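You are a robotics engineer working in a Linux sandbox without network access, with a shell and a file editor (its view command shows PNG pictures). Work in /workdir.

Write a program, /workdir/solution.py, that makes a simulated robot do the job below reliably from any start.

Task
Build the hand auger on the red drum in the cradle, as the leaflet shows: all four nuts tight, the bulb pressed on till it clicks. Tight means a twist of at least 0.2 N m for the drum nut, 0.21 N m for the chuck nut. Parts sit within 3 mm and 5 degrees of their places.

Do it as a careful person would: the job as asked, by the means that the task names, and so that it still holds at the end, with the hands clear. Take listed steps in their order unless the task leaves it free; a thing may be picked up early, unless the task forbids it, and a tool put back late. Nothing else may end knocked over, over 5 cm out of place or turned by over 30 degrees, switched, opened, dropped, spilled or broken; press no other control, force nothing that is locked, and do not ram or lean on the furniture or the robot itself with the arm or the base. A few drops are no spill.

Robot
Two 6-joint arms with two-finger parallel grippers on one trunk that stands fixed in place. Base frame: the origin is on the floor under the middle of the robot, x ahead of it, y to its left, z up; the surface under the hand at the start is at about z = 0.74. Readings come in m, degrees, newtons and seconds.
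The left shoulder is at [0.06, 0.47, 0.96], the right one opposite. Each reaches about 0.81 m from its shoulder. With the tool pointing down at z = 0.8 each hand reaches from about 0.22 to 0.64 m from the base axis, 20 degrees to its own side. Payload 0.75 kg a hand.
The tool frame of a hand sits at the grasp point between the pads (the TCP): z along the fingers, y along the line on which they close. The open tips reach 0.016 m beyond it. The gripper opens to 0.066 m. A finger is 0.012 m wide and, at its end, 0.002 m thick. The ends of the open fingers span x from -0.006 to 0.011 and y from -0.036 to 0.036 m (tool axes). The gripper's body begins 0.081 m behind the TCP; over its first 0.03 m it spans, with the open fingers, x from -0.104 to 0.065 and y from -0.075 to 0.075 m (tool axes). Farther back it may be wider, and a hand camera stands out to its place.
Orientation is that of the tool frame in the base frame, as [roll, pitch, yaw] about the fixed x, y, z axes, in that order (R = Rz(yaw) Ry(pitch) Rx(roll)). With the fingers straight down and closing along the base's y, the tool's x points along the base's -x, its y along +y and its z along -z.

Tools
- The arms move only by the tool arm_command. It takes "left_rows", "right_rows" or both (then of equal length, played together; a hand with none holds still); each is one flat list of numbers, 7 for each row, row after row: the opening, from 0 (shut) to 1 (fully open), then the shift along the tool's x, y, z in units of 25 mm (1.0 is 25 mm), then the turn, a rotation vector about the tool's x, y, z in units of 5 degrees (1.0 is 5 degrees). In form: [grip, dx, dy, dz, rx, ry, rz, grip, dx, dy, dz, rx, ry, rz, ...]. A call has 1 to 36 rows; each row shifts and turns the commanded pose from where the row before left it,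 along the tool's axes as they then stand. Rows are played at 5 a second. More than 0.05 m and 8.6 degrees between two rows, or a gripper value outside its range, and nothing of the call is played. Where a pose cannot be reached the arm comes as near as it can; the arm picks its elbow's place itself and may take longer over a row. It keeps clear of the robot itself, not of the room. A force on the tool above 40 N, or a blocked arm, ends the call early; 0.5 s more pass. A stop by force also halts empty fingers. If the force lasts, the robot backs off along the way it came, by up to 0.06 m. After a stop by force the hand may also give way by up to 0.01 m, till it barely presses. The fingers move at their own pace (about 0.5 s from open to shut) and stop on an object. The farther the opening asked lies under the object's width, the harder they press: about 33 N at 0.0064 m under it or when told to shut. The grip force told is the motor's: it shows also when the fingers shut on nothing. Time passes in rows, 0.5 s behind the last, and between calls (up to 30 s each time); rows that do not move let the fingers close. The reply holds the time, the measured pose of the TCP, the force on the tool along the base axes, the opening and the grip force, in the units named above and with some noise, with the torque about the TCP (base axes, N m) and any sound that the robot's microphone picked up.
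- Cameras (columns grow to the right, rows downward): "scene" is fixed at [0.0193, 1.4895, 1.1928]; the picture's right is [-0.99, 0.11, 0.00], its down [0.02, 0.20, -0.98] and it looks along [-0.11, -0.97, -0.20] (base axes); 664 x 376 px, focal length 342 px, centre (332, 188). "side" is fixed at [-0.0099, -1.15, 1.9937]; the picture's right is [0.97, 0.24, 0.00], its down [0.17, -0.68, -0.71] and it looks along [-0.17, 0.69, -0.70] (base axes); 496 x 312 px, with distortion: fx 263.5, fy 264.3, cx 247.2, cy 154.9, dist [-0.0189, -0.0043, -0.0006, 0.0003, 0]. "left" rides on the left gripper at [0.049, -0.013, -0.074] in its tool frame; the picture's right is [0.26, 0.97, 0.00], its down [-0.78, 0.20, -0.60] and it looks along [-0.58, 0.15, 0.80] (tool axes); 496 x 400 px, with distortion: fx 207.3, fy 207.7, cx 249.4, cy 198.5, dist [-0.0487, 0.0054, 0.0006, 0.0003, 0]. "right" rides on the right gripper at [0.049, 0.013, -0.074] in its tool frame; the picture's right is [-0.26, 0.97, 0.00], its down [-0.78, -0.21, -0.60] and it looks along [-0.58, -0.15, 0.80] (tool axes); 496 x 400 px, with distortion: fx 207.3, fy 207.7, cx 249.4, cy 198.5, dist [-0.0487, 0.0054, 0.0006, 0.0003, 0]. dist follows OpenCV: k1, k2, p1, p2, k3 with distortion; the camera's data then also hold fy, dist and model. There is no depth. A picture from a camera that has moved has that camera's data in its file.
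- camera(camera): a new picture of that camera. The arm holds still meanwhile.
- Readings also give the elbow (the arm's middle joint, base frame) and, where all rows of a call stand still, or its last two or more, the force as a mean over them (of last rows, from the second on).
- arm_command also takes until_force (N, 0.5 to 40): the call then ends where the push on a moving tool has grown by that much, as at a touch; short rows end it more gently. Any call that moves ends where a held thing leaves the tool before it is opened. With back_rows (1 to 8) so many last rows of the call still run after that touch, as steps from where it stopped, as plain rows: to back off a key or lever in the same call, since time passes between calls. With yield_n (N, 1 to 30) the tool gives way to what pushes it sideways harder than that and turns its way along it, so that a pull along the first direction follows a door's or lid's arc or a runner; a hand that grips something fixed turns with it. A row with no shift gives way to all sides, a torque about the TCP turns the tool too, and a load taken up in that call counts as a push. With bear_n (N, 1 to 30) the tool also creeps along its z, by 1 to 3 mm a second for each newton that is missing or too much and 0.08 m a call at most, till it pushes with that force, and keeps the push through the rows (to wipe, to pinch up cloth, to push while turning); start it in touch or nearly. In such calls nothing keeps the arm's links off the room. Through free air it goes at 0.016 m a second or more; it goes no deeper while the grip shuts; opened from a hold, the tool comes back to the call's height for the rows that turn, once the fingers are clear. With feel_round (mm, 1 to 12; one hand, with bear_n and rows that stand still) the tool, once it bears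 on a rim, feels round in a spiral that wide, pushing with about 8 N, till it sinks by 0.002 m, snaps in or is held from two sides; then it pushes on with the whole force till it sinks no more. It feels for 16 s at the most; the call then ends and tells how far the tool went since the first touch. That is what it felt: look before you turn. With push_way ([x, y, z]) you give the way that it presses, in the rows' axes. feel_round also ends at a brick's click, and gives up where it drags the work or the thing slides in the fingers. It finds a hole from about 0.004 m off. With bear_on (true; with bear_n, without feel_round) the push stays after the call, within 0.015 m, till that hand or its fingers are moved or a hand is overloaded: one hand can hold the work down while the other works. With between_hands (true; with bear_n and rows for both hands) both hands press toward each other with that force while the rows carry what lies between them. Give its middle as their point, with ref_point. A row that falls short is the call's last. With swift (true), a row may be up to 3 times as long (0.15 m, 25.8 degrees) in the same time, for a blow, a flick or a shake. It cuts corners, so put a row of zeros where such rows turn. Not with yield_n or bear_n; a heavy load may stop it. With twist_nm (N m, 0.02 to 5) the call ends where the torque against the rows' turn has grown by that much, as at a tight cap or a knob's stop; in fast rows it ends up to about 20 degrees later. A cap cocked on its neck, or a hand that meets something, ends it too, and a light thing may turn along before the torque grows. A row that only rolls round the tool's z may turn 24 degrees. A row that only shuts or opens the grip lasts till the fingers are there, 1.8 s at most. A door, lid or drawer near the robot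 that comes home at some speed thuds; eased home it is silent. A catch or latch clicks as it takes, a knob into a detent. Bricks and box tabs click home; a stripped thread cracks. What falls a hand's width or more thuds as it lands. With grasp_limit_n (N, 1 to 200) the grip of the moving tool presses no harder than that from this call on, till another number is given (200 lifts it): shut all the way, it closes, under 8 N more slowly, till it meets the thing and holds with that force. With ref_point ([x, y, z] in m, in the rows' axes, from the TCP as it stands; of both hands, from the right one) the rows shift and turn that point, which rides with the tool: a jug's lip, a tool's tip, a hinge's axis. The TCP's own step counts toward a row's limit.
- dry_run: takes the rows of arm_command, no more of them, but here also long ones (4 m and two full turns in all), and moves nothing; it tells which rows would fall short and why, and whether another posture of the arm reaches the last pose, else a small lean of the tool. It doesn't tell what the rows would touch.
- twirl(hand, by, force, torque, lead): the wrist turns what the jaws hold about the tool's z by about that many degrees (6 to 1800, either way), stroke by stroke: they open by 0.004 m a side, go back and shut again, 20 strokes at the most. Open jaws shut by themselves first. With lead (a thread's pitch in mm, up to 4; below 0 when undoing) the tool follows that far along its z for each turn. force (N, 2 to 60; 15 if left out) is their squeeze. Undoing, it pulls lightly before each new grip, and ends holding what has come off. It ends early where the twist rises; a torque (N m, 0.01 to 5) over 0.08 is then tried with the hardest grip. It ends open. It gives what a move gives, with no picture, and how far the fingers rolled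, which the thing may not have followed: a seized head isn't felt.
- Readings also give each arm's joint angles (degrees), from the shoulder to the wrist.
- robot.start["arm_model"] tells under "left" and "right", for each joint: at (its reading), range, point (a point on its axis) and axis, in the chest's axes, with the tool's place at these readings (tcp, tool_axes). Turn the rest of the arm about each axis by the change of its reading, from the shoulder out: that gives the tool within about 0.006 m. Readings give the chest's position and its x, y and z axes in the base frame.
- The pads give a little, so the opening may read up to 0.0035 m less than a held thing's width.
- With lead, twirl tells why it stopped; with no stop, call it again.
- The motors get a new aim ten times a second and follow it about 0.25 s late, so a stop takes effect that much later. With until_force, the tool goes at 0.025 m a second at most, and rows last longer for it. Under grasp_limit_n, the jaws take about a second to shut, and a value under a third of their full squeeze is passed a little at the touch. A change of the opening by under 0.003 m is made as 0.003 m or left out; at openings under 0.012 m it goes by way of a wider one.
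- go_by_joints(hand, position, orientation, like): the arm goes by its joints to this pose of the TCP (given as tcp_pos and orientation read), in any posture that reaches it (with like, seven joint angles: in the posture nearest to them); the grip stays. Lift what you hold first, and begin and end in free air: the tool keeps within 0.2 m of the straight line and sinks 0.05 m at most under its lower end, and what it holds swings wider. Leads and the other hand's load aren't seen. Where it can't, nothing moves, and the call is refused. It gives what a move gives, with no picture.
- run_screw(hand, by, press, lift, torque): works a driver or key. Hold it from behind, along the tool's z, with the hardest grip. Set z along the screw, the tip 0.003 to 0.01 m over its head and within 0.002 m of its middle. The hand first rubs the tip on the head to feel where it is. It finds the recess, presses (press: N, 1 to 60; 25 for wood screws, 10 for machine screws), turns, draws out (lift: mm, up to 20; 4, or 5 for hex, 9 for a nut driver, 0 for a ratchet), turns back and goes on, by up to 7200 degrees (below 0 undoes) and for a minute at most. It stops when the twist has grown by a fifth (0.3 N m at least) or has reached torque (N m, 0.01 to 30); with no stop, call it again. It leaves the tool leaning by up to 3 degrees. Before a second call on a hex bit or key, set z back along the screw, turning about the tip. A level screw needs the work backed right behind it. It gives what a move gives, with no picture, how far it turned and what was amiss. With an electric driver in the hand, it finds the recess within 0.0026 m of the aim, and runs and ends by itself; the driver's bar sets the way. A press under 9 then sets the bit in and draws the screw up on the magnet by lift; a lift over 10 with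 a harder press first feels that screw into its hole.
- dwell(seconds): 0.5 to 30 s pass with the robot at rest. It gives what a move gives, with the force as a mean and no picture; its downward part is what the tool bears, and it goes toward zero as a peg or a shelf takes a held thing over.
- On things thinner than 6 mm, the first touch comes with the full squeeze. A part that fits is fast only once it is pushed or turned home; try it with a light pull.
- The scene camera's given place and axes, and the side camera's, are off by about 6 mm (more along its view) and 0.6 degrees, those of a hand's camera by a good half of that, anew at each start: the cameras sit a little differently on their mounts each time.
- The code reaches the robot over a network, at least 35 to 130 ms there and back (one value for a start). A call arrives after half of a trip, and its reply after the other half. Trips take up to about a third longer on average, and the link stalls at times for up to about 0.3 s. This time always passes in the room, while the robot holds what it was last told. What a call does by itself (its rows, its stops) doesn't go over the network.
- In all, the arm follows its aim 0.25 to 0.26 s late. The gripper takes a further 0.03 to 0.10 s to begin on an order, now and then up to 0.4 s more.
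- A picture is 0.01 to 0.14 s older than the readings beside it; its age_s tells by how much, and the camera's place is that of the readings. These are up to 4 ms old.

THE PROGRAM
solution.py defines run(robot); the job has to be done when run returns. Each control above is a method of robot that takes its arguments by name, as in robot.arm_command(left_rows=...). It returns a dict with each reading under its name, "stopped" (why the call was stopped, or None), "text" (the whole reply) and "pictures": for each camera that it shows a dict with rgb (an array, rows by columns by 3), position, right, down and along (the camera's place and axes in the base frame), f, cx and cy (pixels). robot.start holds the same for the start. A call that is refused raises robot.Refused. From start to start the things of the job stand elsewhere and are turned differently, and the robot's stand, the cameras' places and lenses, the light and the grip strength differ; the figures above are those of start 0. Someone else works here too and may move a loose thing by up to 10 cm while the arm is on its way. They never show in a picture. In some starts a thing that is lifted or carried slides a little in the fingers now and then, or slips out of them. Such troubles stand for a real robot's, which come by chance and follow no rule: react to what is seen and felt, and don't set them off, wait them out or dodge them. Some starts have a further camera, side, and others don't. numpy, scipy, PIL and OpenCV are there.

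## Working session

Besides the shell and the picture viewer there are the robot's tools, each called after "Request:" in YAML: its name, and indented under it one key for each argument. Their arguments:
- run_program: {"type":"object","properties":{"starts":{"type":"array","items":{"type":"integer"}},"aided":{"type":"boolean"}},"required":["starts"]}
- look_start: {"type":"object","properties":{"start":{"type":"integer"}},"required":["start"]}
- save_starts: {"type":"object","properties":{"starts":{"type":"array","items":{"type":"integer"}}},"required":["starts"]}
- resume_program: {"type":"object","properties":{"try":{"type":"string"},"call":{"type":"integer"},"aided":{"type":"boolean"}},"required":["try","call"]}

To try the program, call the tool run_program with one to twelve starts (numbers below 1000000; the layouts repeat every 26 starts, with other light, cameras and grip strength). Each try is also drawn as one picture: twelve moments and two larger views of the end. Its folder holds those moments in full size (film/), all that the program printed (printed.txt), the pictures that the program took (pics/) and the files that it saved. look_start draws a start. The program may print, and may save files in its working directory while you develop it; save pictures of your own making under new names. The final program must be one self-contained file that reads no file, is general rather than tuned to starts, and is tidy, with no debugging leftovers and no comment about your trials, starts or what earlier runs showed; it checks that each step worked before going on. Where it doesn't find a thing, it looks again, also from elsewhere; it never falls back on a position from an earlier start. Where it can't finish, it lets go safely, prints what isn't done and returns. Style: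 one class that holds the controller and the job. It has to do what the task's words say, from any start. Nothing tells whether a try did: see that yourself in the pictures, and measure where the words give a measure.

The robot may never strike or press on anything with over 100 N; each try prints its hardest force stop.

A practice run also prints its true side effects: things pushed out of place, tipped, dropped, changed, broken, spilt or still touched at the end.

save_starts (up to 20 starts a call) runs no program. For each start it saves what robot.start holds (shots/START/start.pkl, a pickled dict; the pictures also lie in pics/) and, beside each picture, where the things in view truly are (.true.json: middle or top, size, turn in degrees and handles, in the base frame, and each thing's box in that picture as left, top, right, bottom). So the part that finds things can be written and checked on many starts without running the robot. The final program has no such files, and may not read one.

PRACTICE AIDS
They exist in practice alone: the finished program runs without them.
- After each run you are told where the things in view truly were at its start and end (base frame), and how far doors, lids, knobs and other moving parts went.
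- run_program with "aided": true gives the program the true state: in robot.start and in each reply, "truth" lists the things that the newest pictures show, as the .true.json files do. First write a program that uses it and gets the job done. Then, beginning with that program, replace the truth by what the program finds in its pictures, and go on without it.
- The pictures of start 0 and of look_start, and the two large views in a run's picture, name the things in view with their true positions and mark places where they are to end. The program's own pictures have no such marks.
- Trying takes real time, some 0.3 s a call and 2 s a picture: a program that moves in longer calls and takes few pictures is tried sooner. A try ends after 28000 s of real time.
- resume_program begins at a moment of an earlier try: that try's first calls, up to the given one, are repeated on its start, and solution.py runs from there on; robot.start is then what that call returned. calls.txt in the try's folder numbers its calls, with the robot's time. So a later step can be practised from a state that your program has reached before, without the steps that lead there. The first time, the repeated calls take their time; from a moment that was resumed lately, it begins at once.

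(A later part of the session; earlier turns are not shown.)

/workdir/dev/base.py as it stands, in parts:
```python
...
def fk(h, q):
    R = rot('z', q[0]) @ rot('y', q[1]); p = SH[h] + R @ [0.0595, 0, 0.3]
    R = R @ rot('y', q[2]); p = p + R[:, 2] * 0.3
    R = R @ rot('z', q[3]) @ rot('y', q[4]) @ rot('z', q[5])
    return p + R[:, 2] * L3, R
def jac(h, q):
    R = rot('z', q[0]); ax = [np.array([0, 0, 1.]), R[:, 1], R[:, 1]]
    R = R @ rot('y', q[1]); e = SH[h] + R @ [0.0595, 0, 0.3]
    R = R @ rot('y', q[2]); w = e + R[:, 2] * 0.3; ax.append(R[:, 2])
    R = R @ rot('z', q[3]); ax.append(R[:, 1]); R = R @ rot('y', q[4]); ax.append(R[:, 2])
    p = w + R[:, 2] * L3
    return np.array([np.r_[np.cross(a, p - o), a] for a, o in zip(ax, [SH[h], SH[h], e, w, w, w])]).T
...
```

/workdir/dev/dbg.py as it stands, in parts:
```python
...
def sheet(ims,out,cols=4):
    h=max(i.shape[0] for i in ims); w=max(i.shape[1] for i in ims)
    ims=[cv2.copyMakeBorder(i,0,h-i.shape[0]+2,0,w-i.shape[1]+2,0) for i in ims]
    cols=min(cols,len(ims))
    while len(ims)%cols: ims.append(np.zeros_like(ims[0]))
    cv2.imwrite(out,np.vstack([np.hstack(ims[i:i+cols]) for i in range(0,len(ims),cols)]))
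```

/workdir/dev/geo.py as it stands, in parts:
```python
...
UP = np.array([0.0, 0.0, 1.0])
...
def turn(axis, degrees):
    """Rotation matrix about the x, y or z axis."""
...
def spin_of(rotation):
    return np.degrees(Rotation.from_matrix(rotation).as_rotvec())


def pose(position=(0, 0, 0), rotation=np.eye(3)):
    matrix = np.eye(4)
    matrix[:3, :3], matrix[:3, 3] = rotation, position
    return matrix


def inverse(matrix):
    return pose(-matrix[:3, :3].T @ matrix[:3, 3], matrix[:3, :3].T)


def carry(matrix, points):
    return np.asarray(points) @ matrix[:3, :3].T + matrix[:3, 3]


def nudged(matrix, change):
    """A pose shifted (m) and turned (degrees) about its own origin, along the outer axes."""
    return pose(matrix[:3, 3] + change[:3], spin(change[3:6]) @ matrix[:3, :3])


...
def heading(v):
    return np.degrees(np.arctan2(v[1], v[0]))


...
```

```bash
cd /workdir; cat > dev/kin.py <<'E'


# ---------------------------------------------------------------- the arms

UPPER_ARM, FOREARM, HAND = np.array([0.0595, 0.0, 0.3]), 0.3, 0.1997
LOWEST = np.array([-170, -100, 16, -170, 8, -172.0])
HIGHEST = np.array([170, 68, 150, 170, 123, 172.0])
FRICTION = np.array([0.14, 1.1, 0.48, 0.17, 0.27, 0.2])
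SAG = np.array([0, 2.3, 0.7, 1.0, -1.0, 0])
DOWN = np.diag([-1.0, 1.0, -1.0])
OPENING = 0.066


def chain(arm, q):
    """The elbow, the wrist, the six joint axes and the tool's pose at some joint angles."""
    waist = turn('z', q[0])
    elbow = arm.shoulder + waist @ turn('y', q[1]) @ UPPER_ARM
    forearm = waist @ turn('y', q[1] + q[2]) @ turn('z', q[3])
    wrist = elbow + FOREARM * forearm[:, 2]
    tool = forearm @ turn('y', q[4]) @ turn('z', q[5])
    axes = np.array([UP, waist[:, 1], waist[:, 1], forearm[:, 2], forearm[:, 1], tool[:, 2]])
    return elbow, wrist, axes, pose(wrist + HAND * tool[:, 2], tool)


def forward(arm, q):
    return chain(arm, q)[3]


def jacobian(arm, q, point=(0, 0, 0)):
    """Shift (m) of a point of the tool and turn (degrees) of the tool for a degree of each joint."""
    elbow, wrist, axes, tool = chain(arm, q)
    levers = carry(tool, point) - np.array([arm.shoulder, arm.shoulder, elbow, wrist, wrist, wrist])
    return np.vstack([np.radians(np.cross(axes, levers)).T, axes.T])


def backward(arm, tool):
    """Joint angles for a tool pose, or None where the arm is too short."""
    wrist = tool[:3, 3] - HAND * tool[:3, 2] - arm.shoulder
    upper, kink = np.linalg.norm(UPPER_ARM), np.arctan2(UPPER_ARM[0], UPPER_ARM[2])
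    cosine = (wrist @ wrist - upper ** 2 - FOREARM ** 2) / (2 * upper * FOREARM)
    if abs(cosine) > 1:
        return None
    bend = np.arccos(cosine)
    lean = np.arctan2(np.hypot(wrist[0], wrist[1]), wrist[2]) - np.arctan2(FOREARM * np.sin(bend), upper + FOREARM * cosine)
    waist, shoulder, elbow = heading(wrist), np.degrees(lean - kink), np.degrees(bend + kink)
    rest = (turn('z', waist) @ turn('y', shoulder + elbow)).T @ tool[:3, :3]
    return np.array([waist, shoulder, elbow, heading(rest[:2, 2]), np.degrees(np.arccos(np.clip(rest[2, 2], -1, 1))),
                     heading([-rest[2, 0], rest[2, 1]])])


def attitude(azimuth, tilt, roll=0.0):
    """A tool that points down, leant by tilt so that its fingers point toward the azimuth, then rolled."""
    return turn('z', azimuth) @ turn('y', -tilt) @ DOWN @ turn('z', roll)


def between(a, b, share):
    change = spin_of(b[:3, :3] @ a[:3, :3].T)
    return nudged(a, share * np.r_[b[:3, 3] - a[:3, 3], change])


def apart(a, b):
    """Distance (m) and angle (degrees) between two poses."""
    cosine = (np.trace(a[:3, :3].T @ b[:3, :3]) - 1) / 2
    return np.linalg.norm(a[:3, 3] - b[:3, 3]), np.degrees(np.arccos(np.clip(cosine, -1, 1)))
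E
cat > dev/t1.py <<'E'
import pickle
np.set_printoptions(precision=2, suppress=True, linewidth=170)
class Job:
    def __init__(self, robot):
        self.robot = robot
        self.arms = [Bag(name=n, side=s, shoulder=np.array([0.06, 0.47 * s, 0.96]), grip=1.0) for n, s in (('left', 1), ('right', -1))]
        self.left, self.right = self.arms
        self.sense(robot.start); self.log=[]
        for arm in self.arms:
            arm.aim = arm.q + self.lead(arm, arm.q, 0)
    def sense(self, reply):
        self.reply = reply
        for arm in self.arms:
            rotation = Rotation.from_euler('xyz', reply[arm.name + '_orientation'], degrees=True).as_matrix()
            arm.q = backward(arm, pose(reply[arm.name + '_tcp_pos'], rotation))
            arm.opening = reply[arm.name + '_opening']
    def lead(self, arm, q, way):
        return np.degrees(jacobian(arm, q)[2]) * SAG + way * FRICTION
    def play(self, arm, aims, **options):
        rows, last = [], forward(arm, arm.aim)
        for aim in aims:
            tool = forward(arm, aim)
            step = inverse(last) @ tool
            rows += [arm.grip, *step[:3, 3] / 0.025, *spin_of(step[:3, :3]) / 5]
            last = tool
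        q0=arm.q; a0=arm.aim
        self.sense(self.robot.arm_command(**{arm.name + '_rows': [float(x) for x in rows]}, **options))
        arm.aim = aims[-1]
        self.log.append(dict(h=arm.name,q0=q0,a0=a0,q=arm.q,aim=arm.aim,n=len(aims),tag=self.tag,r={k:v for k,v in self.reply.items() if k not in ('pictures','truth')}))
    tag=''
    def go(self, arm, q, hold=2):
        way = np.sign(q - arm.q)
        end = q + self.lead(arm, q, way)
        d,a=apart(forward(arm, arm.aim), forward(arm, end))
        n=int(max(d/.025,a/5,abs(end-arm.aim).max()/5))+1
        self.play(arm, [arm.aim + (end - arm.aim) * (i + 1) / n for i in range(n)] + [end] * hold)
        arm.aim = arm.q + self.lead(arm, arm.q, way)
def run(robot):
    j=Job(robot); a=j.left
    j.go(j.right, backward(j.right, pose([.3,-.45,1.05],DOWN)))
    for name,T in (('A',pose([.46,.16,.87],attitude(-38,0))),('B',pose([.60,.03,.87],attitude(-45,42))),('C',pose([.40,.30,1.0],attitude(-30,45)))):
        q=backward(a,T); print(name,q)
        j.tag='big'; j.go(a,backward(a,nudged(T,np.r_[0,0,.05,0,0,0]))); j.go(a,q,5)
        for k in range(5):
            st=[.04,.16,.09,.06,.07][k]
            for s,n in ((1,14),(-1,28),(1,14)) if k!=1 else ((1,14),(-1,26),(1,22)):
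                for i in range(n):
                    j.tag=f'{name}{k}'; j.play(a,[a.aim+s*st*np.eye(6)[k]])
        for i in range(25):
            j.tag=name+'down'; qq=backward(a,nudged(forward(a,a.aim),np.r_[0,0,-.002,0,0,0])); j.play(a,[qq])
        j.tag='big'; j.go(a,backward(a,nudged(T,np.r_[0,0,.1,0,0,0])))
    pickle.dump(j.log,open('log.pkl','wb'))
    import os; print(os.getcwd(), os.path.exists('/workdir/dev/geo.py'))
E
cat dev/geo.py dev/kin.py dev/t1.py > solution.py
```

```text
(no output)
```

Request:
run_program:
  starts: [3,19]

```text
start 3: the program ran to its end; ended at 814 s after 943 calls; force stops 0; side effects: none; picture: runs/011_start3/film.png
truly, at the start (base frame, m): cable coil middle [0.584, 0.179, 0.838], turned -95.0 degrees; drum cover middle [0.349, 0.228, 0.804], turned -7.0 degrees; thrust ring middle [0.615, -0.079, 0.744], turned -98.0 degrees; pistol grip middle [0.594, -0.179, 0.763], turned -11.0 degrees; cable collet middle [0.341, -0.049, 0.747], turned -5.0 degrees; drum nut middle [0.337, 0.066, 0.747], turned -15.0 degrees; drum nut middle [0.353, -0.201, 0.757], turned -98.0 degrees; drum nut middle [0.468, -0.32, 0.747], turned 158.0 degrees; chuck nut middle [0.484, -0.237, 0.758], turned 8.0 degrees; auger bulb middle [0.485, -0.15, 0.763], turned 144.0 degrees; auger parts board middle [0.328, -0.242, 0.749], turned -97.0 degrees; auger drum middle [0.488, 0.0, 0.787], turned -90.0 degrees; short sleeve middle [0.417, -0.419, 0.762], turned -90.0 degrees; thick washer middle [0.357, -0.419, 0.758], turned -90.0 degrees; short sleeve middle [0.417, -0.473, 0.762], turned -90.0 degrees; thick washer middle [0.357, -0.473, 0.758], turned -90.0 degrees
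truly, at the end (base frame, m): cable coil middle [0.584, 0.179, 0.838], turned -95.0 degrees; drum cover middle [0.349, 0.228, 0.804], turned -7.0 degrees; thrust ring middle [0.615, -0.079, 0.744], turned -98.0 degrees; pistol grip middle [0.594, -0.179, 0.763], turned -11.0 degrees; cable collet middle [0.341, -0.049, 0.747], turned -5.0 degrees; drum nut middle [0.337, 0.066, 0.747], turned -15.0 degrees; drum nut middle [0.353, -0.201, 0.757], turned -98.0 degrees; drum nut middle [0.468, -0.32, 0.747], turned 158.0 degrees; chuck nut middle [0.484, -0.237, 0.758], turned 8.0 degrees; auger bulb middle [0.485, -0.15, 0.763], turned 144.0 degrees; thick washer middle [0.357, -0.473, 0.758], turned -90.0 degrees; thick washer middle [0.357, -0.419, 0.758], turned -90.0 degrees; thumb nut middle [0.357, -0.527, 0.756], turned -90.0 degrees; short sleeve middle [0.417, -0.473, 0.762], turned -90.0 degrees; short sleeve middle [0.417, -0.419, 0.762], turned -90.0 degrees; long sleeve middle [0.417, -0.527, 0.766], turned -90.0 degrees
A [-37.78  35.61  73.77   0.    70.62   0.22]
B [-37.79  52.4   52.58  -8.73  33.56  12.66]
C [-24.54 -17.68 131.82 -10.66  21.33  13.82]
/workdir/runs/011_start3 True

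start 19: the program ran to its end; ended at 742 s after 943 calls; force stops 0; side effects: none; picture: runs/011_start19/film.png
truly, at the start (base frame, m): cable coil middle [0.564, 0.251, 0.838], turned -78.0 degrees; drum cover middle [0.372, 0.22, 0.804], turned -2.0 degrees; thrust ring middle [0.523, 0.105, 0.744], turned -145.0 degrees; pistol grip middle [0.511, -0.195, 0.763], turned -121.0 degrees; cable collet middle [0.431, -0.26, 0.756], turned 2.0 degrees; drum nut middle [0.601, -0.134, 0.747], turned -137.0 degrees; drum nut middle [0.369, -0.009, 0.747], turned -123.0 degrees; drum nut middle [0.267, -0.29, 0.747], turned -23.0 degrees; chuck nut middle [0.617, -0.257, 0.758], turned -39.0 degrees; auger bulb middle [0.318, -0.359, 0.763], turned -72.0 degrees; cooling fan middle [0.305, -0.85, 0.746], turned -90.0 degrees; thumb nut middle [0.357, -0.581, 0.756], turned -90.0 degrees; long sleeve middle [0.417, -0.581, 0.766], turned -90.0 degrees; auger drum middle [0.487, 0.0, 0.787], turned -90.0 degrees; bearing board middle [0.4, -0.905, 0.75], turned -90.0 degrees; thumb nut middle [0.357, -0.527, 0.756], turned -90.0 degrees
truly, at the end (base frame, m): cable coil middle [0.564, 0.251, 0.838], turned -78.0 degrees; drum cover middle [0.372, 0.22, 0.804], turned -2.0 degrees; thrust ring middle [0.523, 0.105, 0.744], turned -145.0 degrees; pistol grip middle [0.511, -0.195, 0.763], turned -121.0 degrees; cable collet middle [0.431, -0.26, 0.756], turned 2.0 degrees; drum nut middle [0.601, -0.134, 0.747], turned -137.0 degrees; drum nut middle [0.369, -0.009, 0.747], turned -123.0 degrees; drum nut middle [0.267, -0.29, 0.747], turned -23.0 degrees; chuck nut middle [0.617, -0.257, 0.758], turned -39.0 degrees; auger bulb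 middle [0.318, -0.359, 0.763], turned -72.0 degrees; thick washer middle [0.357, -0.473, 0.758], turned -90.0 degrees; thick washer middle [0.357, -0.419, 0.758], turned -90.0 degrees; thumb nut middle [0.357, -0.527, 0.756], turned -90.0 degrees; short sleeve middle [0.417, -0.473, 0.762], turned -90.0 degrees; short sleeve middle [0.417, -0.419, 0.762], turned -90.0 degrees; long sleeve middle [0.417, -0.527, 0.766], turned -90.0 degrees
A [-37.78  35.61  73.77   0.    70.62   0.22]
B [-37.79  52.4   52.58  -8.73  33.56  12.66]
C [-24.54 -17.68 131.82 -10.66  21.33  13.82]
/workdir/runs/011_start19 True
```

```bash
cd /workdir; cat >> dev/dbg.py <<'E'
def plot(series,w=380,h=280,title='',lines=True):
    im=np.full((h,w,3),255,np.uint8); P=np.vstack([np.c_[x,y] for x,y in series]); lo,hi=P.min(0),P.max(0); hi=np.maximum(hi,lo+1e-9)
    for k,(x,y) in enumerate(series):
        c=[(200,0,0),(0,0,220),(0,150,0),(0,140,200),(160,0,160),(0,0,0)][k%6]
        p=np.c_[10+(np.array(x)-lo[0])/(hi[0]-lo[0])*(w-20),h-10-(np.array(y)-lo[1])/(hi[1]-lo[1])*(h-40)].astype(np.int32)
        if lines: cv2.polylines(im,[p],False,c,1,cv2.LINE_AA)
        for q in p: cv2.circle(im,tuple(map(int,q)),2,c,-1)
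    cv2.putText(im,title+' x[%.2f,%.2f] y[%.2f,%.2f]'%(lo[0],hi[0],lo[1],hi[1]),(4,14),0,0.42,(0,0,0),1)
    return im
E
cat > tmp/p1.py <<'E'
import sys; sys.path.insert(0,'dev')
from dbg import *
from base import fk
ims=[]
L=[pickle.load(open(f'runs/011_start{s}/log.pkl','rb')) for s in (3,19)]
for n in 'ABC':
    for k in range(5):
        S=[]
        for log in L:
            l=[x for x in log if x['tag']==f'{n}{k}']; a=np.array([x['aim'][k] for x in l]); q=np.array([x['q'][k] for x in l]); S.append((a-a[0],q-q[0]))
        ims.append(plot(S,title=f'{n}{k}'))
for n in 'ABC':
    S=[]
    for log in L:
        l=[x for x in log if x['tag']==n+'down']; p=np.array([x['r']['left_tcp_pos'] for x in l])*1000; p-=p[0]
        S+= [(np.arange(25)*2,p[:,0]),(np.arange(25)*2,p[:,1]),(np.arange(25)*2,p[:,2])]
    ims.append(plot(S,title=n+'down'))
sheet(ims,'tmp/v.png',5)
E
python tmp/p1.py
```

```text
(no output)
```

View /workdir/tmp/v.png

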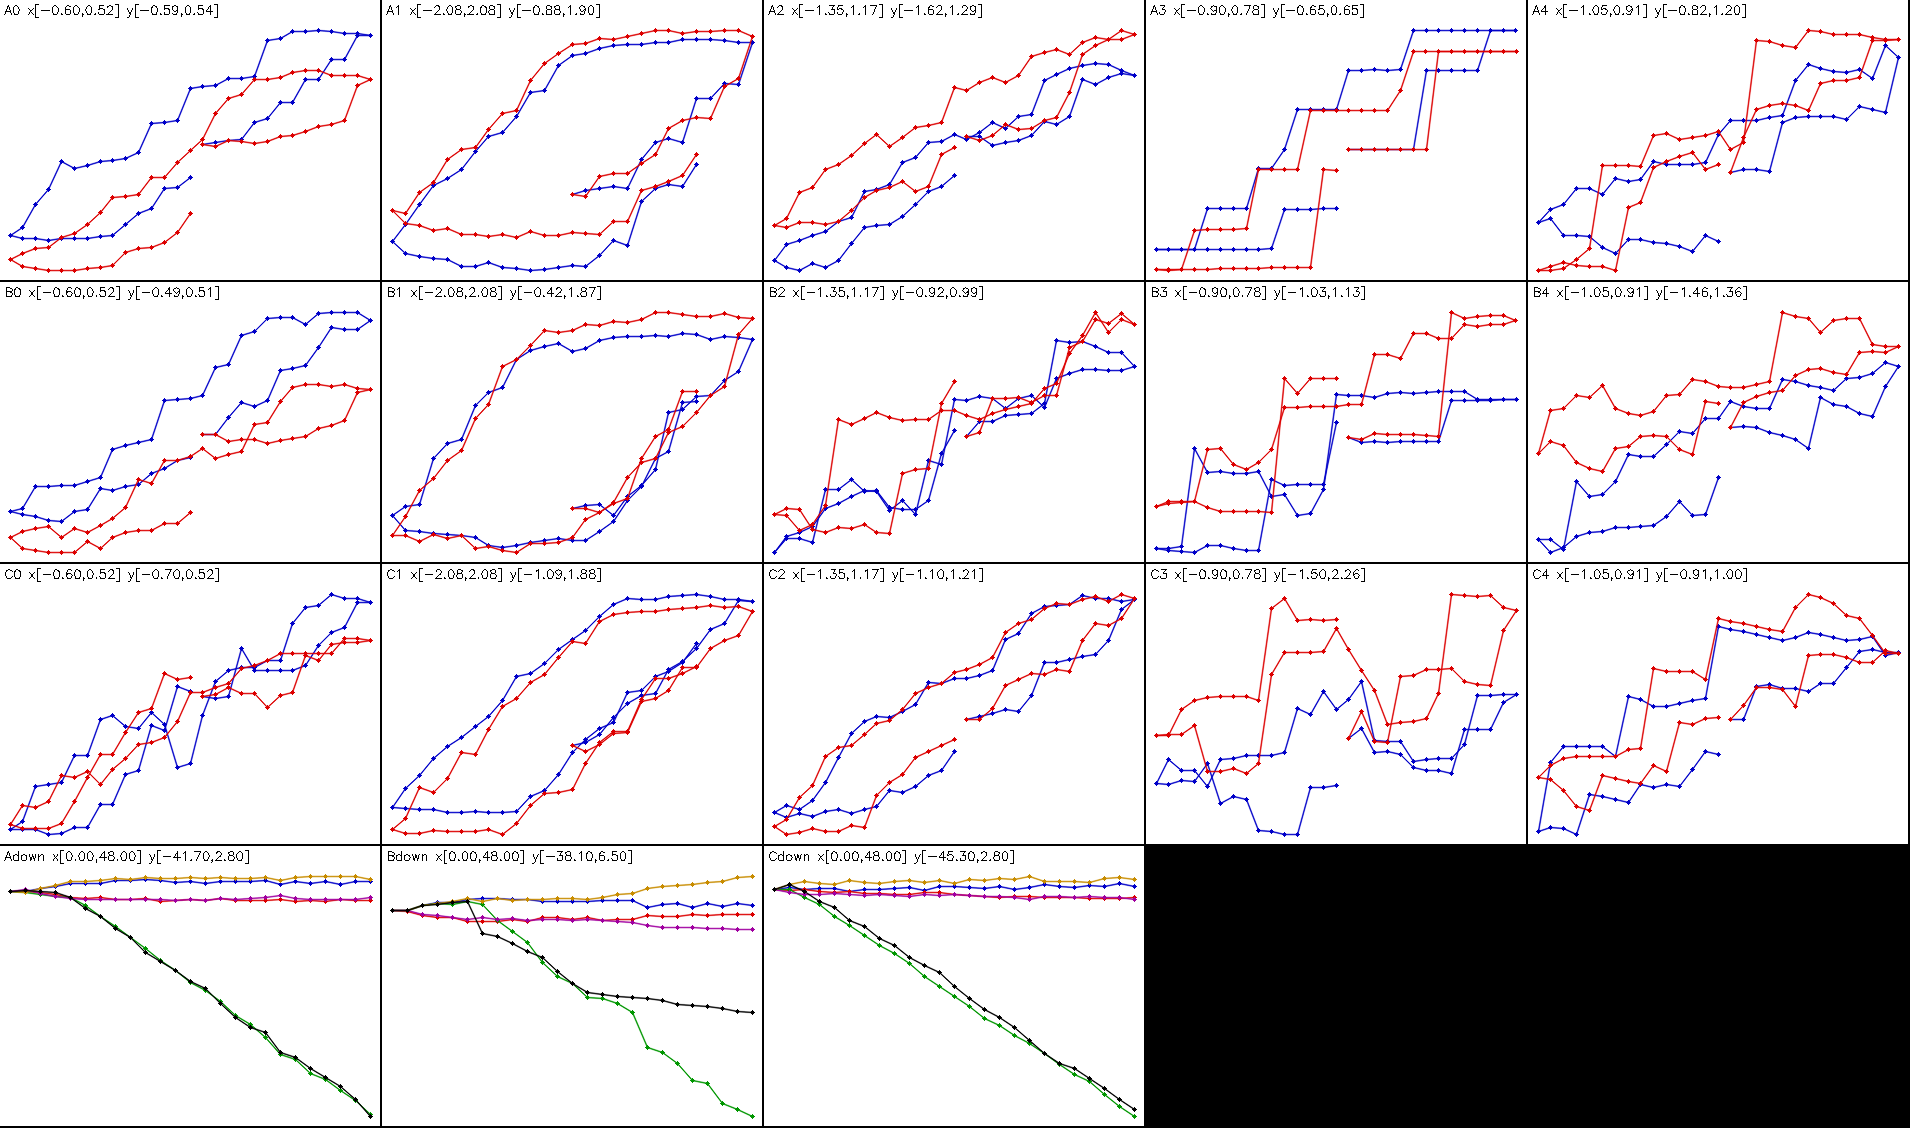

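```bash
cd /workdir; cat > tmp/p2.py <<'E'
import sys; sys.path.insert(0,'dev')
from dbg import *
from base import fk,jac,rv
ims=[]
L=[pickle.load(open(f'runs/011_start{s}/log.pkl','rb')) for s in (3,19)]
for n in 'ABC':
    for k in range(5):
        S=[]
        for log in L:
            l=[x for x in log if x['tag']==f'{n}{k}']; d=jac('left',l[0]['q'])[:3,k]; d/=np.linalg.norm(d)
            a=np.array([fk('left',x['aim'])[0] for x in l])*1000; p=np.array([x['r']['left_tcp_pos'] for x in l])*1000; S.append(((a-a[0])@d,(p-p[0])@d))
        ims.append(plot(S,title=f'{n}{k}'))
sheet(ims,'tmp/v.png',5)
l=[x for x in L[0] if x['tag']=='A4']
for x in l[:30]: print((x['aim']-l[0]['aim']).round(2),(x['q']-l[0]['q']).round(2),x['r']['left_joint angles'],x['r']['left_force'],x['r']['clock'])
l=[x for x in L[1] if x['tag']=='Bdown']
for x in l[8:18]: print(x['r']['left_tcp_pos'],x['r']['left_force'],x['r']['text'][-200:].split('\n')[-3:][0])
E
python tmp/p2.py
```

```text
[0. 0. 0. 0. 0. 0.] [0. 0. 0. 0. 0. 0.] [37.5, 37.2, 0.0, 75.1, 0.9, 70.0, -0.8] [-5.2, 3.0, -0.8] 203.0
[0.   0.   0.   0.   0.07 0.  ] [ 0.01  0.01 -0.03  0.    0.03  0.01] [37.5, 37.2, 0.0, 75.1, 0.9, 70.0, -0.8] [-4.5, 2.8, 0.0] 203.8
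[0.   0.   0.   0.   0.14 0.  ] [ 0.01  0.01 -0.03  0.    0.03  0.01] [37.5, 37.2, 0.0, 75.1, 0.9, 70.0, -0.8] [2.1, -2.5, 1.1] 204.6
[0.   0.   0.   0.   0.21 0.  ] [ 0.02  0.   -0.01  0.    0.    0.02] [37.5, 37.2, 0.0, 75.1, 0.9, 70.0, -0.8] [3.1, -1.8, 0.7] 205.4
[0.   0.   0.   0.   0.28 0.  ] [ 0.02  0.04 -0.06  0.43  0.42 -0.13] [37.5, 37.2, 0.0, 75.1, 0.4, 70.4, -0.6] [-7.6, 5.3, -0.8] 206.3
[0.   0.   0.   0.   0.35 0.  ] [ 0.03  0.04 -0.1   0.43  0.46 -0.12] [37.5, 37.2, 0.0, 75.1, 0.4, 70.5, -0.6] [-5.4, 5.7, -1.5] 207.1
[0.   0.   0.   0.   0.42 0.  ] [ 0.02  0.05 -0.12  0.43  0.47 -0.13] [37.5, 37.2, 0.0, 75.1, 0.4, 70.5, -0.6] [-0.1, 1.1, 0.6] 207.9
[0.   0.   0.   0.   0.49 0.  ] [ 0.02  0.05 -0.12  0.43  0.47 -0.13] [37.5, 37.2, 0.0, 75.1, 0.4, 70.5, -0.6] [0.3, 0.4, 1.1] 208.8
[0.   0.   0.   0.   0.56 0.  ] [ 0.02  0.05 -0.12  0.43  0.47 -0.13] [37.5, 37.3, 0.0, 75.1, 0.4, 70.5, -0.6] [0.4, 0.7, 0.0] 209.6
[0.   0.   0.   0.   0.63 0.  ] [ 0.01  0.04 -0.08  0.43  0.44 -0.14] [37.5, 37.3, 0.0, 75.1, 0.4, 70.5, -0.6] [6.0, -3.5, 1.8] 210.5
[0.  0.  0.  0.  0.7 0. ] [ 0.01  0.09 -0.15  0.43  0.56 -0.14] [37.5, 37.3, 0.0, 75.1, 0.4, 70.5, -0.6] [2.8, -1.1, 0.8] 211.3
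[0.   0.   0.   0.   0.77 0.  ] [ 0.01  0.08 -0.12  0.43  0.53 -0.14] [37.5, 37.3, 0.0, 75.1, 0.4, 70.5, -0.6] [1.8, -1.0, 1.0] 212.1
[0.   0.   0.   0.   0.84 0.  ] [-0.    0.07 -0.08  0.44  0.5  -0.06] [37.5, 37.3, 0.0, 75.1, 0.4, 70.5, -0.6] [1.4, -2.1, -0.3] 213.0
[0.   0.   0.   0.   0.91 0.  ] [-0.01  0.    0.03  0.44  0.96 -0.07] [37.5, 37.3, 0.0, 75.1, 0.4, 70.9, -0.6] [-7.7, 5.6, -0.9] 213.8
[0.   0.   0.   0.   0.84 0.  ] [-0.01 -0.04  0.07  0.44  1.07 -0.07] [37.5, 37.3, 0.0, 75.1, 0.4, 71.2, -0.6] [-8.5, 7.0, -1.2] 214.7
[0.   0.   0.   0.   0.77 0.  ] [-0.01 -0.03  0.04  0.44  0.79 -0.07] [37.5, 37.3, 0.0, 75.1, 0.4, 70.9, -0.6] [3.9, -3.3, 1.6] 215.5
[0.  0.  0.  0.  0.7 0. ] [-0.01  0.03 -0.1   0.44  0.86 -0.07] [37.5, 37.3, 0.0, 75.1, 0.4, 70.8, -0.6] [4.6, -3.4, 1.9] 216.3
[0.   0.   0.   0.   0.63 0.  ] [-0.02  0.03 -0.06  0.44  0.83 -0.07] [37.5, 37.3, 0.0, 75.1, 0.4, 70.8, -0.6] [4.2, -2.8, 1.6] 217.2
[0.   0.   0.   0.   0.56 0.  ] [-0.01  0.04 -0.09  0.44  0.85 -0.07] [37.5, 37.3, 0.0, 75.1, 0.4, 70.8, -0.6] [-5.3, 3.1, -0.8] 218.0
[0.   0.   0.   0.   0.49 0.  ] [-0.02  0.04 -0.12  0.44  0.87 -0.08] [37.5, 37.3, 0.0, 75.1, 0.4, 70.8, -0.6] [-5.1, 3.1, -0.6] 218.8
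[0.   0.   0.   0.   0.42 0.  ] [-0.02  0.06 -0.17  0.44  0.91 -0.08] [37.5, 37.3, 0.0, 75.1, 0.4, 70.8, -0.6] [-4.1, 3.4, -1.2] 219.7
[0.   0.   0.   0.   0.35 0.  ] [-0.02  0.01 -0.08  0.44  0.77 -0.07] [37.5, 37.3, 0.0, 75.0, 0.4, 70.8, -0.6] [-4.8, 3.5, 0.7] 220.5
[0.   0.   0.   0.   0.28 0.  ] [-0.04  0.08 -0.16  0.43  0.48 -0.19] [37.5, 37.3, 0.0, 75.0, 0.5, 70.4, -0.6] [4.7, -3.8, 0.8] 221.4
[0.   0.   0.   0.   0.21 0.  ] [-0.04  0.09 -0.16  0.43  0.46 -0.19] [37.5, 37.3, 0.0, 75.1, 0.5, 70.4, -0.6] [4.5, -2.6, 1.8] 222.2
[0.   0.   0.   0.   0.14 0.  ] [-0.05  0.08 -0.12  0.43  0.43 -0.2 ] [37.5, 37.3, 0.0, 75.1, 0.5, 70.4, -0.6] [2.4, -3.1, 0.9] 223.1
[0.   0.   0.   0.   0.07 0.  ] [-0.05  0.08 -0.12  0.43  0.43 -0.2 ] [37.5, 37.3, 0.0, 75.1, 0.5, 70.4, -0.6] [-1.9, 1.4, -0.2] 223.9
[0. 0. 0. 0. 0. 0.] [-0.01  0.08 -0.12  0.32  0.44 -0.12] [37.5, 37.3, 0.0, 75.1, 0.5, 70.4, -0.6] [-5.3, 4.1, -0.5] 224.7
[ 0.    0.    0.    0.   -0.07  0.  ] [-0.01  0.03 -0.06  0.32  0.32 -0.12] [37.5, 37.3, 0.0, 75.0, 0.5, 70.4, -0.6] [-5.4, 4.2, -0.8] 225.6
[ 0.    0.    0.    0.   -0.14  0.  ] [ 0.   -0.02  0.03  0.32  0.08 -0.11] [37.5, 37.3, 0.0, 75.0, 0.5, 70.1, -0.6] [3.8, -3.7, 0.3] 226.4
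[ 0.    0.    0.    0.   -0.21  0.  ] [ 0.   -0.01  0.04  0.32  0.07 -0.11] [37.5, 37.3, 0.0, 75.1, 0.5, 70.1, -0.6] [4.4, -2.1, 1.9] 227.2
[0.5966, 0.0305, 0.8318] [-1.7, 1.1, 3.7] left joints allow a turn about the tool's z of: [160.0, -190.0]
[0.5967, 0.0301, 0.8303] [-1.4, 0.3, 4.8] left joints allow a turn about the tool's z of: [160.0, -190.0]
[0.5968, 0.0304, 0.8293] [-3.4, 1.8, 4.5] left joints allow a turn about the tool's z of: [160.0, -190.0]
[0.5969, 0.0303, 0.8266] [-1.4, 1.6, 3.2] left joints allow a turn about the tool's z of: [160.0, -190.0]
[0.597, 0.0301, 0.8244] [1.5, -1.5, 3.9] left joints allow a turn about the tool's z of: [160.0, -190.0]
[0.5967, 0.0304, 0.8227] [-3.4, 2.7, 4.1] left joints allow a turn about the tool's z of: [160.0, -190.0]
[0.5971, 0.0302, 0.8224] [-5.5, 3.7, 5.2] left joints allow a turn about the tool's z of: [160.0, -190.0]
[0.5977, 0.0299, 0.8221] [4.1, -2.7, 5.7] left joints allow a turn about the tool's z of: [160.0, -190.0]
[0.5979, 0.0298, 0.8219] [-4.6, 5.5, 5.5] left joints allow a turn about the tool's z of: [160.0, -190.0]
[0.5987, 0.0292, 0.8216] [3.6, -2.6, 6.1] left joints allow a turn about the tool's z of: [160.0, -190.0]
```

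View /workdir/tmp/v.png

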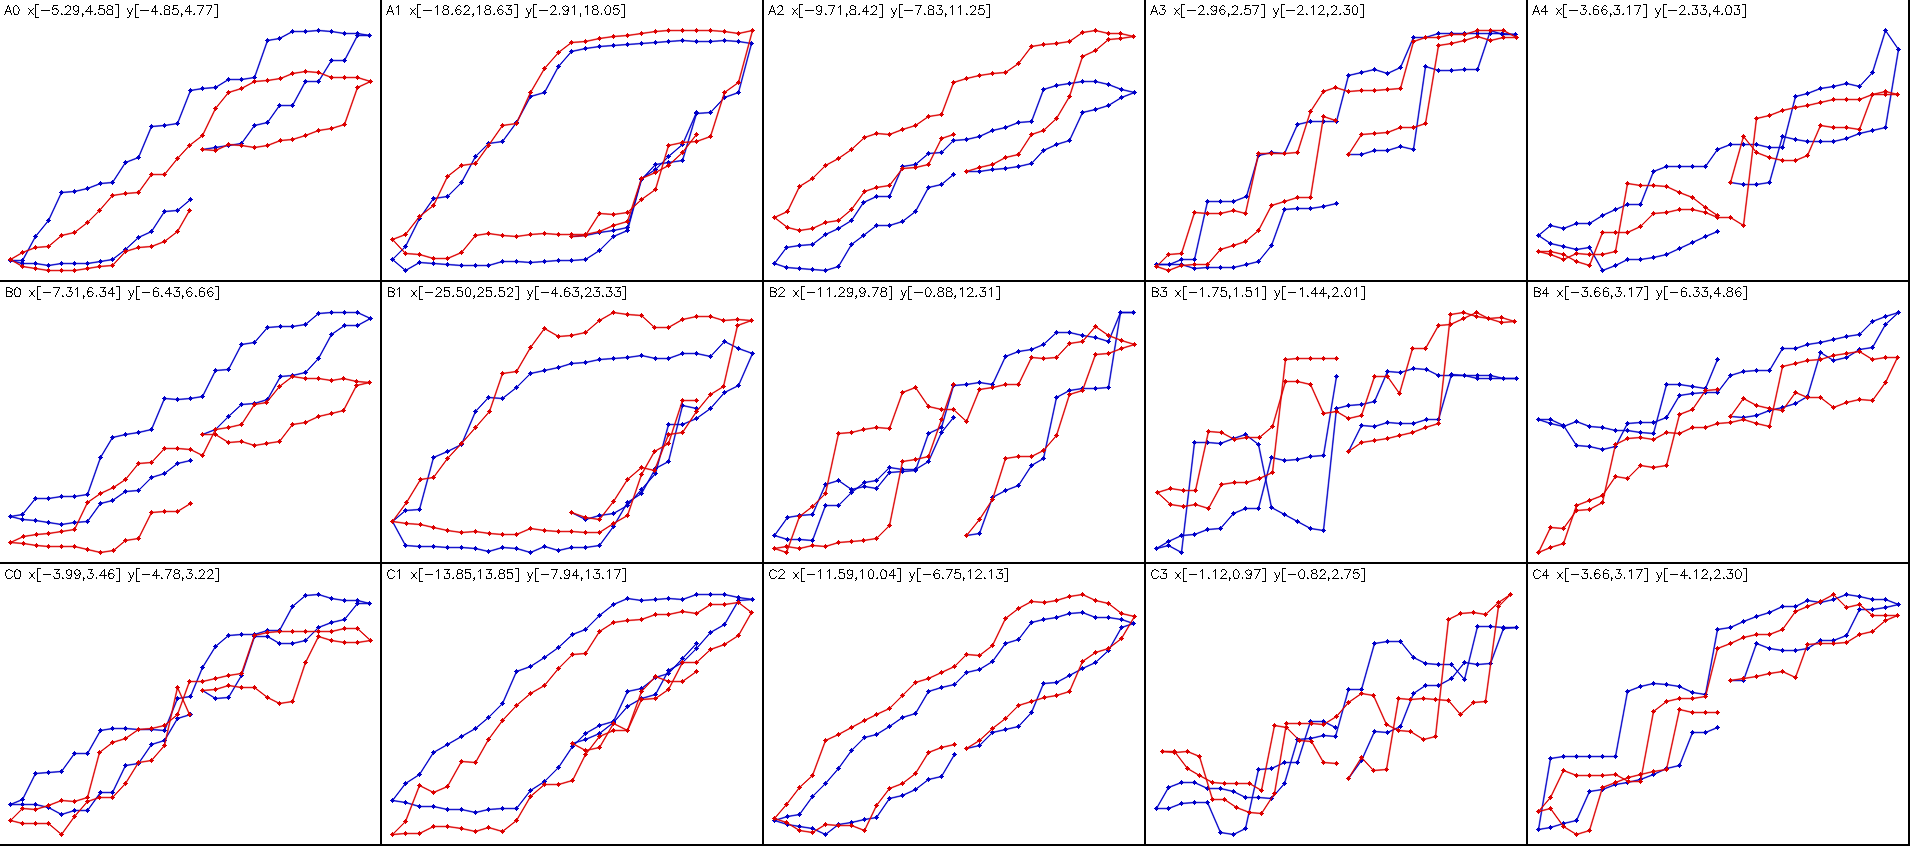

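```bash
cd /workdir; python - <<'E'
s=open('dev/t1.py').read()
s=s[:s.index('def run(robot)')]+'''def which(robot):
    for i in range(26):
        s=pickle.load(open(f'/workdir/shots/{i}/start.pkl','rb'))
        if s['left_tcp_pos']==robot.start['left_tcp_pos']: return i
def run(robot):
    j=Job(robot); a=j.left; w=which(robot)
    name,T=(('A',pose([.46,.16,.90],attitude(-38,0))),('B',pose([.60,.03,.90],attitude(-45,42))))[w%2]
    q=backward(a,T)
    j.tag='big'; j.go(a,backward(a,nudged(T,np.r_[0,0,.05,0,0,0]))); j.go(a,q,5)
    e=np.eye(6); j.play(a,[a.aim-1.0*e[1]]*2); sg=1
    for k in (0,2,3,4):
        st=[.04,.16,.09,.06,.07][k]
        for s,n in ((1,12),(-1,20),(1,16)):
            for i in range(n):
                j.tag=f'{name}{k}'; t=a.aim+s*st*e[k]
                if w//2==0: j.play(a,[t+.4*e[1],t])
                elif w//2==1: sg=-sg; j.play(a,[t+sg*.3*e[1]]*2)
                else: j.play(a,[t+1.5*e[5],t])
    pickle.dump(j.log,open('log.pkl','wb'))
'''
open('dev/t1.py','w').write(s)
E
cat dev/geo.py dev/kin.py dev/t1.py > solution.py
```

```text
(no output)
```

Request:
run_program:
  starts: [0,1,2,3,4,5]
  aided: true

```text
start 0: the program ran to its end; ended at 195 s after 195 calls; force stops 0; side effects: none; picture: runs/012_start0/film.png
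truly, at the start (base frame, m): cable coil middle [0.625, 0.358, 0.838], turned -96.0 degrees; drum cover middle [0.421, 0.311, 0.804], turned -60.0 degrees; thrust ring middle [0.614, 0.204, 0.744], turned 58.0 degrees; pistol grip middle [0.591, -0.093, 0.763], turned 2.0 degrees; cable collet middle [0.393, 0.027, 0.747], turned 149.0 degrees; drum nut middle [0.321, -0.046, 0.747], turned -125.0 degrees; drum nut middle [0.661, -0.163, 0.747], turned 102.0 degrees; drum nut middle [0.53, -0.211, 0.747], turned -40.0 degrees; chuck nut middle [0.319, -0.193, 0.758], turned 10.0 degrees; auger bulb middle [0.412, -0.236, 0.763], turned 11.0 degrees; auger parts board middle [0.4, -0.115, 0.749], turned -90.0 degrees; auger drum middle [0.538, 0.1, 0.787], turned -90.0 degrees; thick washer middle [0.407, -0.319, 0.758], turned -90.0 degrees; thick washer middle [0.407, -0.373, 0.758], turned -90.0 degrees; sleeve board middle [0.435, -0.4, 0.751], turned -90.0 degrees; thumb nut middle [0.407, -0.427, 0.756], turned -90.0 degrees
truly, at the end (base frame, m): cable coil middle [0.625, 0.358, 0.838], turned -96.0 degrees; drum cover middle [0.421, 0.311, 0.804], turned -60.0 degrees; thrust ring middle [0.614, 0.204, 0.744], turned 58.0 degrees; pistol grip middle [0.591, -0.093, 0.763], turned 2.0 degrees; cable collet middle [0.393, 0.027, 0.747], turned 149.0 degrees; drum nut middle [0.321, -0.046, 0.747], turned -125.0 degrees; drum nut middle [0.661, -0.163, 0.747], turned 102.0 degrees; drum nut middle [0.53, -0.211, 0.747], turned -40.0 degrees; chuck nut middle [0.319, -0.193, 0.758], turned 10.0 degrees; auger bulb middle [0.412, -0.236, 0.763], turned 11.0 degrees; auger drum middle [0.538, 0.1, 0.787], turned -90.0 degrees; auger parts board middle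 [0.4, -0.115, 0.749], turned -90.0 degrees; thick washer middle [0.407, -0.319, 0.758], turned -90.0 degrees; thick washer middle [0.407, -0.373, 0.758], turned -90.0 degrees; leaflet middle [0.83, 0.092, 0.873], turned -89.0 degrees; sleeve board middle [0.435, -0.4, 0.751], turned -90.0 degrees

start 1: the program ran to its end; ended at 199 s after 195 calls; force stops 0; side effects: none; picture: runs/012_start1/film.png
truly, at the start (base frame, m): cable coil middle [0.616, 0.353, 0.838], turned 90.0 degrees; drum cover middle [0.421, 0.361, 0.804], turned -60.0 degrees; thrust ring middle [0.462, -0.199, 0.744], turned 82.0 degrees; pistol grip middle [0.592, -0.063, 0.763], turned 100.0 degrees; cable collet middle [0.543, -0.157, 0.747], turned -8.0 degrees; drum nut middle [0.648, 0.072, 0.747], turned -8.0 degrees; drum nut middle [0.391, -0.172, 0.747], turned 112.0 degrees; drum nut middle [0.336, -0.197, 0.747], turned 145.0 degrees; chuck nut middle [0.406, 0.197, 0.758], turned -29.0 degrees; auger bulb middle [0.396, 0.095, 0.763], turned -136.0 degrees; auger parts board middle [0.4, -0.065, 0.749], turned -90.0 degrees; auger drum middle [0.538, 0.15, 0.787], turned -90.0 degrees; thick washer middle [0.407, -0.269, 0.758], turned -90.0 degrees; short sleeve middle [0.467, -0.269, 0.762], turned -90.0 degrees; thick washer middle [0.407, -0.323, 0.758], turned -90.0 degrees; short sleeve middle [0.467, -0.323, 0.762], turned -90.0 degrees
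truly, at the end (base frame, m): cable coil middle [0.616, 0.353, 0.838], turned 90.0 degrees; drum cover middle [0.421, 0.361, 0.804], turned -60.0 degrees; thrust ring middle [0.462, -0.199, 0.744], turned 82.0 degrees; pistol grip middle [0.592, -0.063, 0.763], turned 100.0 degrees; cable collet middle [0.543, -0.157, 0.747], turned -8.0 degrees; drum nut middle [0.648, 0.072, 0.747], turned -8.0 degrees; drum nut middle [0.391, -0.172, 0.747], turned 112.0 degrees; drum nut middle [0.336, -0.197, 0.747], turned 145.0 degrees; chuck nut middle [0.406, 0.197, 0.758], turned -29.0 degrees; auger bulb middle [0.396, 0.095, 0.763], turned -136.0 degrees; auger drum middle [0.538, 0.15, 0.787], turned -90.0 degrees; leaflet middle [0.808, 0.229, 0.873], turned -85.0 degrees; auger parts board middle [0.4, -0.065, 0.749], turned -90.0 degrees; short sleeve middle [0.467, -0.269, 0.762], turned -90.0 degrees; thick washer middle [0.407, -0.269, 0.758], turned -90.0 degrees; field stack middle [0.61, -0.335, 0.763], turned -90.0 degrees

start 2: the program ran to its end; ended at 189 s after 195 calls; force stops 0; side effects: none; picture: runs/012_start2/film.png
truly, at the start (base frame, m): cable coil middle [0.64, 0.359, 0.838], turned 94.0 degrees; drum cover middle [0.421, 0.311, 0.804], turned -60.0 degrees; thrust ring middle [0.393, 0.12, 0.744], turned 162.0 degrees; pistol grip middle [0.537, -0.121, 0.763], turned -138.0 degrees; cable collet middle [0.356, 0.019, 0.747], turned 40.0 degrees; drum nut middle [0.405, 0.004, 0.747], turned 44.0 degrees; drum nut middle [0.402, 0.059, 0.747], turned -34.0 degrees; drum nut middle [0.457, -0.246, 0.747], turned 138.0 degrees; chuck nut middle [0.545, -0.257, 0.758], turned 112.0 degrees; auger bulb middle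 [0.362, -0.251, 0.763], turned -30.0 degrees; auger parts board middle [0.4, -0.115, 0.749], turned -90.0 degrees; auger drum middle [0.537, 0.1, 0.787], turned -90.0 degrees; thick washer middle [0.407, -0.319, 0.758], turned -90.0 degrees; short sleeve middle [0.467, -0.319, 0.762], turned -90.0 degrees; thick washer middle [0.407, -0.373, 0.758], turned -90.0 degrees; short sleeve middle [0.467, -0.373, 0.762], turned -90.0 degrees
truly, at the end (base frame, m): cable coil middle [0.64, 0.359, 0.838], turned 94.0 degrees; drum cover middle [0.488, 0.298, 0.804], turned -62.0 degrees; thrust ring middle [0.393, 0.12, 0.744], turned 162.0 degrees; pistol grip middle [0.537, -0.121, 0.763], turned -138.0 degrees; cable collet middle [0.356, 0.019, 0.747], turned 40.0 degrees; drum nut middle [0.405, 0.004, 0.747], turned 44.0 degrees; drum nut middle [0.402, 0.059, 0.747], turned -34.0 degrees; drum nut middle [0.457, -0.246, 0.747], turned 138.0 degrees; chuck nut middle [0.545, -0.257, 0.758], turned 112.0 degrees; auger bulb middle [0.362, -0.251, 0.763], turned -30.0 degrees; auger drum middle [0.537, 0.1, 0.787], turned -90.0 degrees; auger parts board middle [0.4, -0.115, 0.749], turned -90.0 degrees; leaflet middle [0.769, 0.01, 0.873], turned -86.0 degrees; thick washer middle [0.407, -0.319, 0.758], turned -90.0 degrees; short sleeve middle [0.467, -0.319, 0.762], turned -90.0 degrees; thick washer middle [0.407, -0.373, 0.758], turned -90.0 degrees

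start 3: the program ran to its end; ended at 208 s after 195 calls; force stops 0; side effects: none; picture: runs/012_start3/film.png
truly, at the start (base frame, m): cable coil middle [0.584, 0.179, 0.838], turned -95.0 degrees; drum cover middle [0.349, 0.228, 0.804], turned -7.0 degrees; thrust ring middle [0.615, -0.079, 0.744], turned -98.0 degrees; pistol grip middle [0.594, -0.179, 0.763], turned -11.0 degrees; cable collet middle [0.341, -0.049, 0.747], turned -5.0 degrees; drum nut middle [0.337, 0.066, 0.747], turned -15.0 degrees; drum nut middle [0.353, -0.201, 0.757], turned -98.0 degrees; drum nut middle [0.468, -0.32, 0.747], turned 158.0 degrees; chuck nut middle [0.484, -0.237, 0.758], turned 8.0 degrees; auger bulb middle [0.485, -0.15, 0.763], turned 144.0 degrees; auger parts board middle [0.328, -0.242, 0.749], turned -97.0 degrees; auger drum middle [0.488, 0.0, 0.787], turned -90.0 degrees; short sleeve middle [0.417, -0.419, 0.762], turned -90.0 degrees; thick washer middle [0.357, -0.419, 0.758], turned -90.0 degrees; short sleeve middle [0.417, -0.473, 0.762], turned -90.0 degrees; thick washer middle [0.357, -0.473, 0.758], turned -90.0 degrees
truly, at the end (base frame, m): cable coil middle [0.584, 0.179, 0.838], turned -95.0 degrees; drum cover middle [0.349, 0.228, 0.804], turned -7.0 degrees; thrust ring middle [0.615, -0.079, 0.744], turned -98.0 degrees; pistol grip middle [0.594, -0.179, 0.763], turned -11.0 degrees; cable collet middle [0.341, -0.049, 0.747], turned -5.0 degrees; drum nut middle [0.337, 0.066, 0.747], turned -15.0 degrees; drum nut middle [0.353, -0.201, 0.757], turned -98.0 degrees; drum nut middle [0.468, -0.32, 0.747], turned 158.0 degrees; chuck nut middle [0.484, -0.237, 0.758], turned 8.0 degrees; auger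 bulb middle [0.485, -0.15, 0.763], turned 144.0 degrees; auger drum middle [0.488, 0.0, 0.787], turned -90.0 degrees; leaflet middle [0.779, 0.0, 0.873], turned -90.0 degrees; auger parts board middle [0.328, -0.242, 0.749], turned -97.0 degrees; short sleeve middle [0.417, -0.419, 0.762], turned -90.0 degrees; thick washer middle [0.357, -0.419, 0.758], turned -90.0 degrees; short sleeve middle [0.417, -0.473, 0.762], turned -90.0 degrees

start 4: the program ran to its end; ended at 202 s after 195 calls; force stops 0; side effects: none; picture: runs/012_start4/film.png
truly, at the start (base frame, m): cable coil middle [0.582, 0.264, 0.838], turned 87.0 degrees; drum cover middle [0.404, 0.321, 0.804], turned -8.0 degrees; pistol grip middle [0.603, -0.148, 0.763], turned -153.0 degrees; cable collet middle [0.36, 0.114, 0.747], turned -37.0 degrees; drum nut middle [0.396, 0.063, 0.747], turned 136.0 degrees; drum nut middle [0.333, -0.176, 0.749], turned -163.0 degrees; drum nut middle [0.313, -0.113, 0.747], turned 128.0 degrees; chuck nut middle [0.306, -0.043, 0.758], turned 109.0 degrees; auger bulb middle [0.501, -0.148, 0.763], turned -137.0 degrees; auger parts board middle [0.4, -0.115, 0.749], turned -90.0 degrees; auger drum middle [0.538, 0.1, 0.787], turned -90.0 degrees; thick washer middle [0.407, -0.319, 0.758], turned -90.0 degrees; short sleeve middle [0.467, -0.319, 0.762], turned -90.0 degrees; thick washer middle [0.407, -0.373, 0.758], turned -90.0 degrees; short sleeve middle [0.467, -0.373, 0.762], turned -90.0 degrees; sleeve board middle [0.435, -0.4, 0.751], turned -90.0 degrees
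truly, at the end (base frame, m): cable coil middle [0.582, 0.264, 0.838], turned 87.0 degrees; drum cover middle [0.404, 0.321, 0.804], turned -8.0 degrees; pistol grip middle [0.603, -0.148, 0.763], turned -153.0 degrees; cable collet middle [0.36, 0.114, 0.747], turned -37.0 degrees; drum nut middle [0.396, 0.063, 0.747], turned 136.0 degrees; drum nut middle [0.333, -0.176, 0.749], turned -163.0 degrees; drum nut middle [0.313, -0.113, 0.747], turned 128.0 degrees; chuck nut middle [0.306, -0.043, 0.758], turned 109.0 degrees; auger bulb middle [0.501, -0.148, 0.763], turned -137.0 degrees; auger drum middle [0.538, 0.1, 0.787], turned -90.0 degrees; auger parts board middle [0.4, -0.115, 0.749], turned -90.0 degrees; thick washer middle [0.407, -0.319, 0.758], turned -90.0 degrees; short sleeve middle [0.467, -0.319, 0.762], turned -90.0 degrees; thick washer middle [0.407, -0.373, 0.758], turned -90.0 degrees; leaflet middle [0.809, 0.042, 0.873], turned -85.0 degrees; short sleeve middle [0.467, -0.373, 0.762], turned -90.0 degrees

start 5: the program ran to its end; ended at 213 s after 195 calls; force stops 0; side effects: none; picture: runs/012_start5/film.png
truly, at the start (base frame, m): cable coil middle [0.529, 0.358, 0.838], turned 170.0 degrees; drum cover middle [0.33, 0.414, 0.804], turned 60.0 degrees; thrust ring middle [0.499, 0.017, 0.744], turned -148.0 degrees; pistol grip middle [0.571, 0.177, 0.763], turned 104.0 degrees; cable collet middle [0.297, 0.001, 0.747], turned 1.0 degrees; drum nut middle [0.278, 0.218, 0.747], turned 85.0 degrees; drum nut middle [0.312, 0.096, 0.747], turned -128.0 degrees; drum nut middle [0.286, -0.14, 0.747], turned 150.0 degrees; chuck nut middle [0.499, -0.168, 0.758], turned 169.0 degrees; auger bulb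 middle [0.384, 0.022, 0.772], turned 163.0 degrees; auger parts board middle [0.388, -0.06, 0.749], turned -94.0 degrees; auger drum middle [0.437, 0.15, 0.787], turned -90.0 degrees; short sleeve middle [0.367, -0.269, 0.762], turned -90.0 degrees; thick washer middle [0.307, -0.269, 0.758], turned -90.0 degrees; short sleeve middle [0.367, -0.323, 0.762], turned -90.0 degrees; thick washer middle [0.307, -0.323, 0.758], turned -90.0 degrees
truly, at the end (base frame, m): cable coil middle [0.529, 0.358, 0.838], turned 170.0 degrees; drum cover middle [0.33, 0.414, 0.804], turned 60.0 degrees; thrust ring middle [0.499, 0.017, 0.744], turned -148.0 degrees; pistol grip middle [0.571, 0.177, 0.763], turned 104.0 degrees; cable collet middle [0.297, 0.001, 0.747], turned 1.0 degrees; drum nut middle [0.278, 0.218, 0.747], turned 85.0 degrees; drum nut middle [0.312, 0.096, 0.747], turned -128.0 degrees; drum nut middle [0.286, -0.14, 0.747], turned 150.0 degrees; chuck nut middle [0.499, -0.168, 0.758], turned 169.0 degrees; auger bulb middle [0.384, 0.022, 0.772], turned 163.0 degrees; leaflet middle [0.729, 0.15, 0.873], turned -90.0 degrees; auger drum middle [0.437, 0.15, 0.787], turned -90.0 degrees; auger parts board middle [0.388, -0.06, 0.749], turned -94.0 degrees; short sleeve middle [0.367, -0.269, 0.762], turned -90.0 degrees; thick washer middle [0.307, -0.269, 0.758], turned -90.0 degrees; short sleeve middle [0.367, -0.323, 0.762], turned -90.0 degrees
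```

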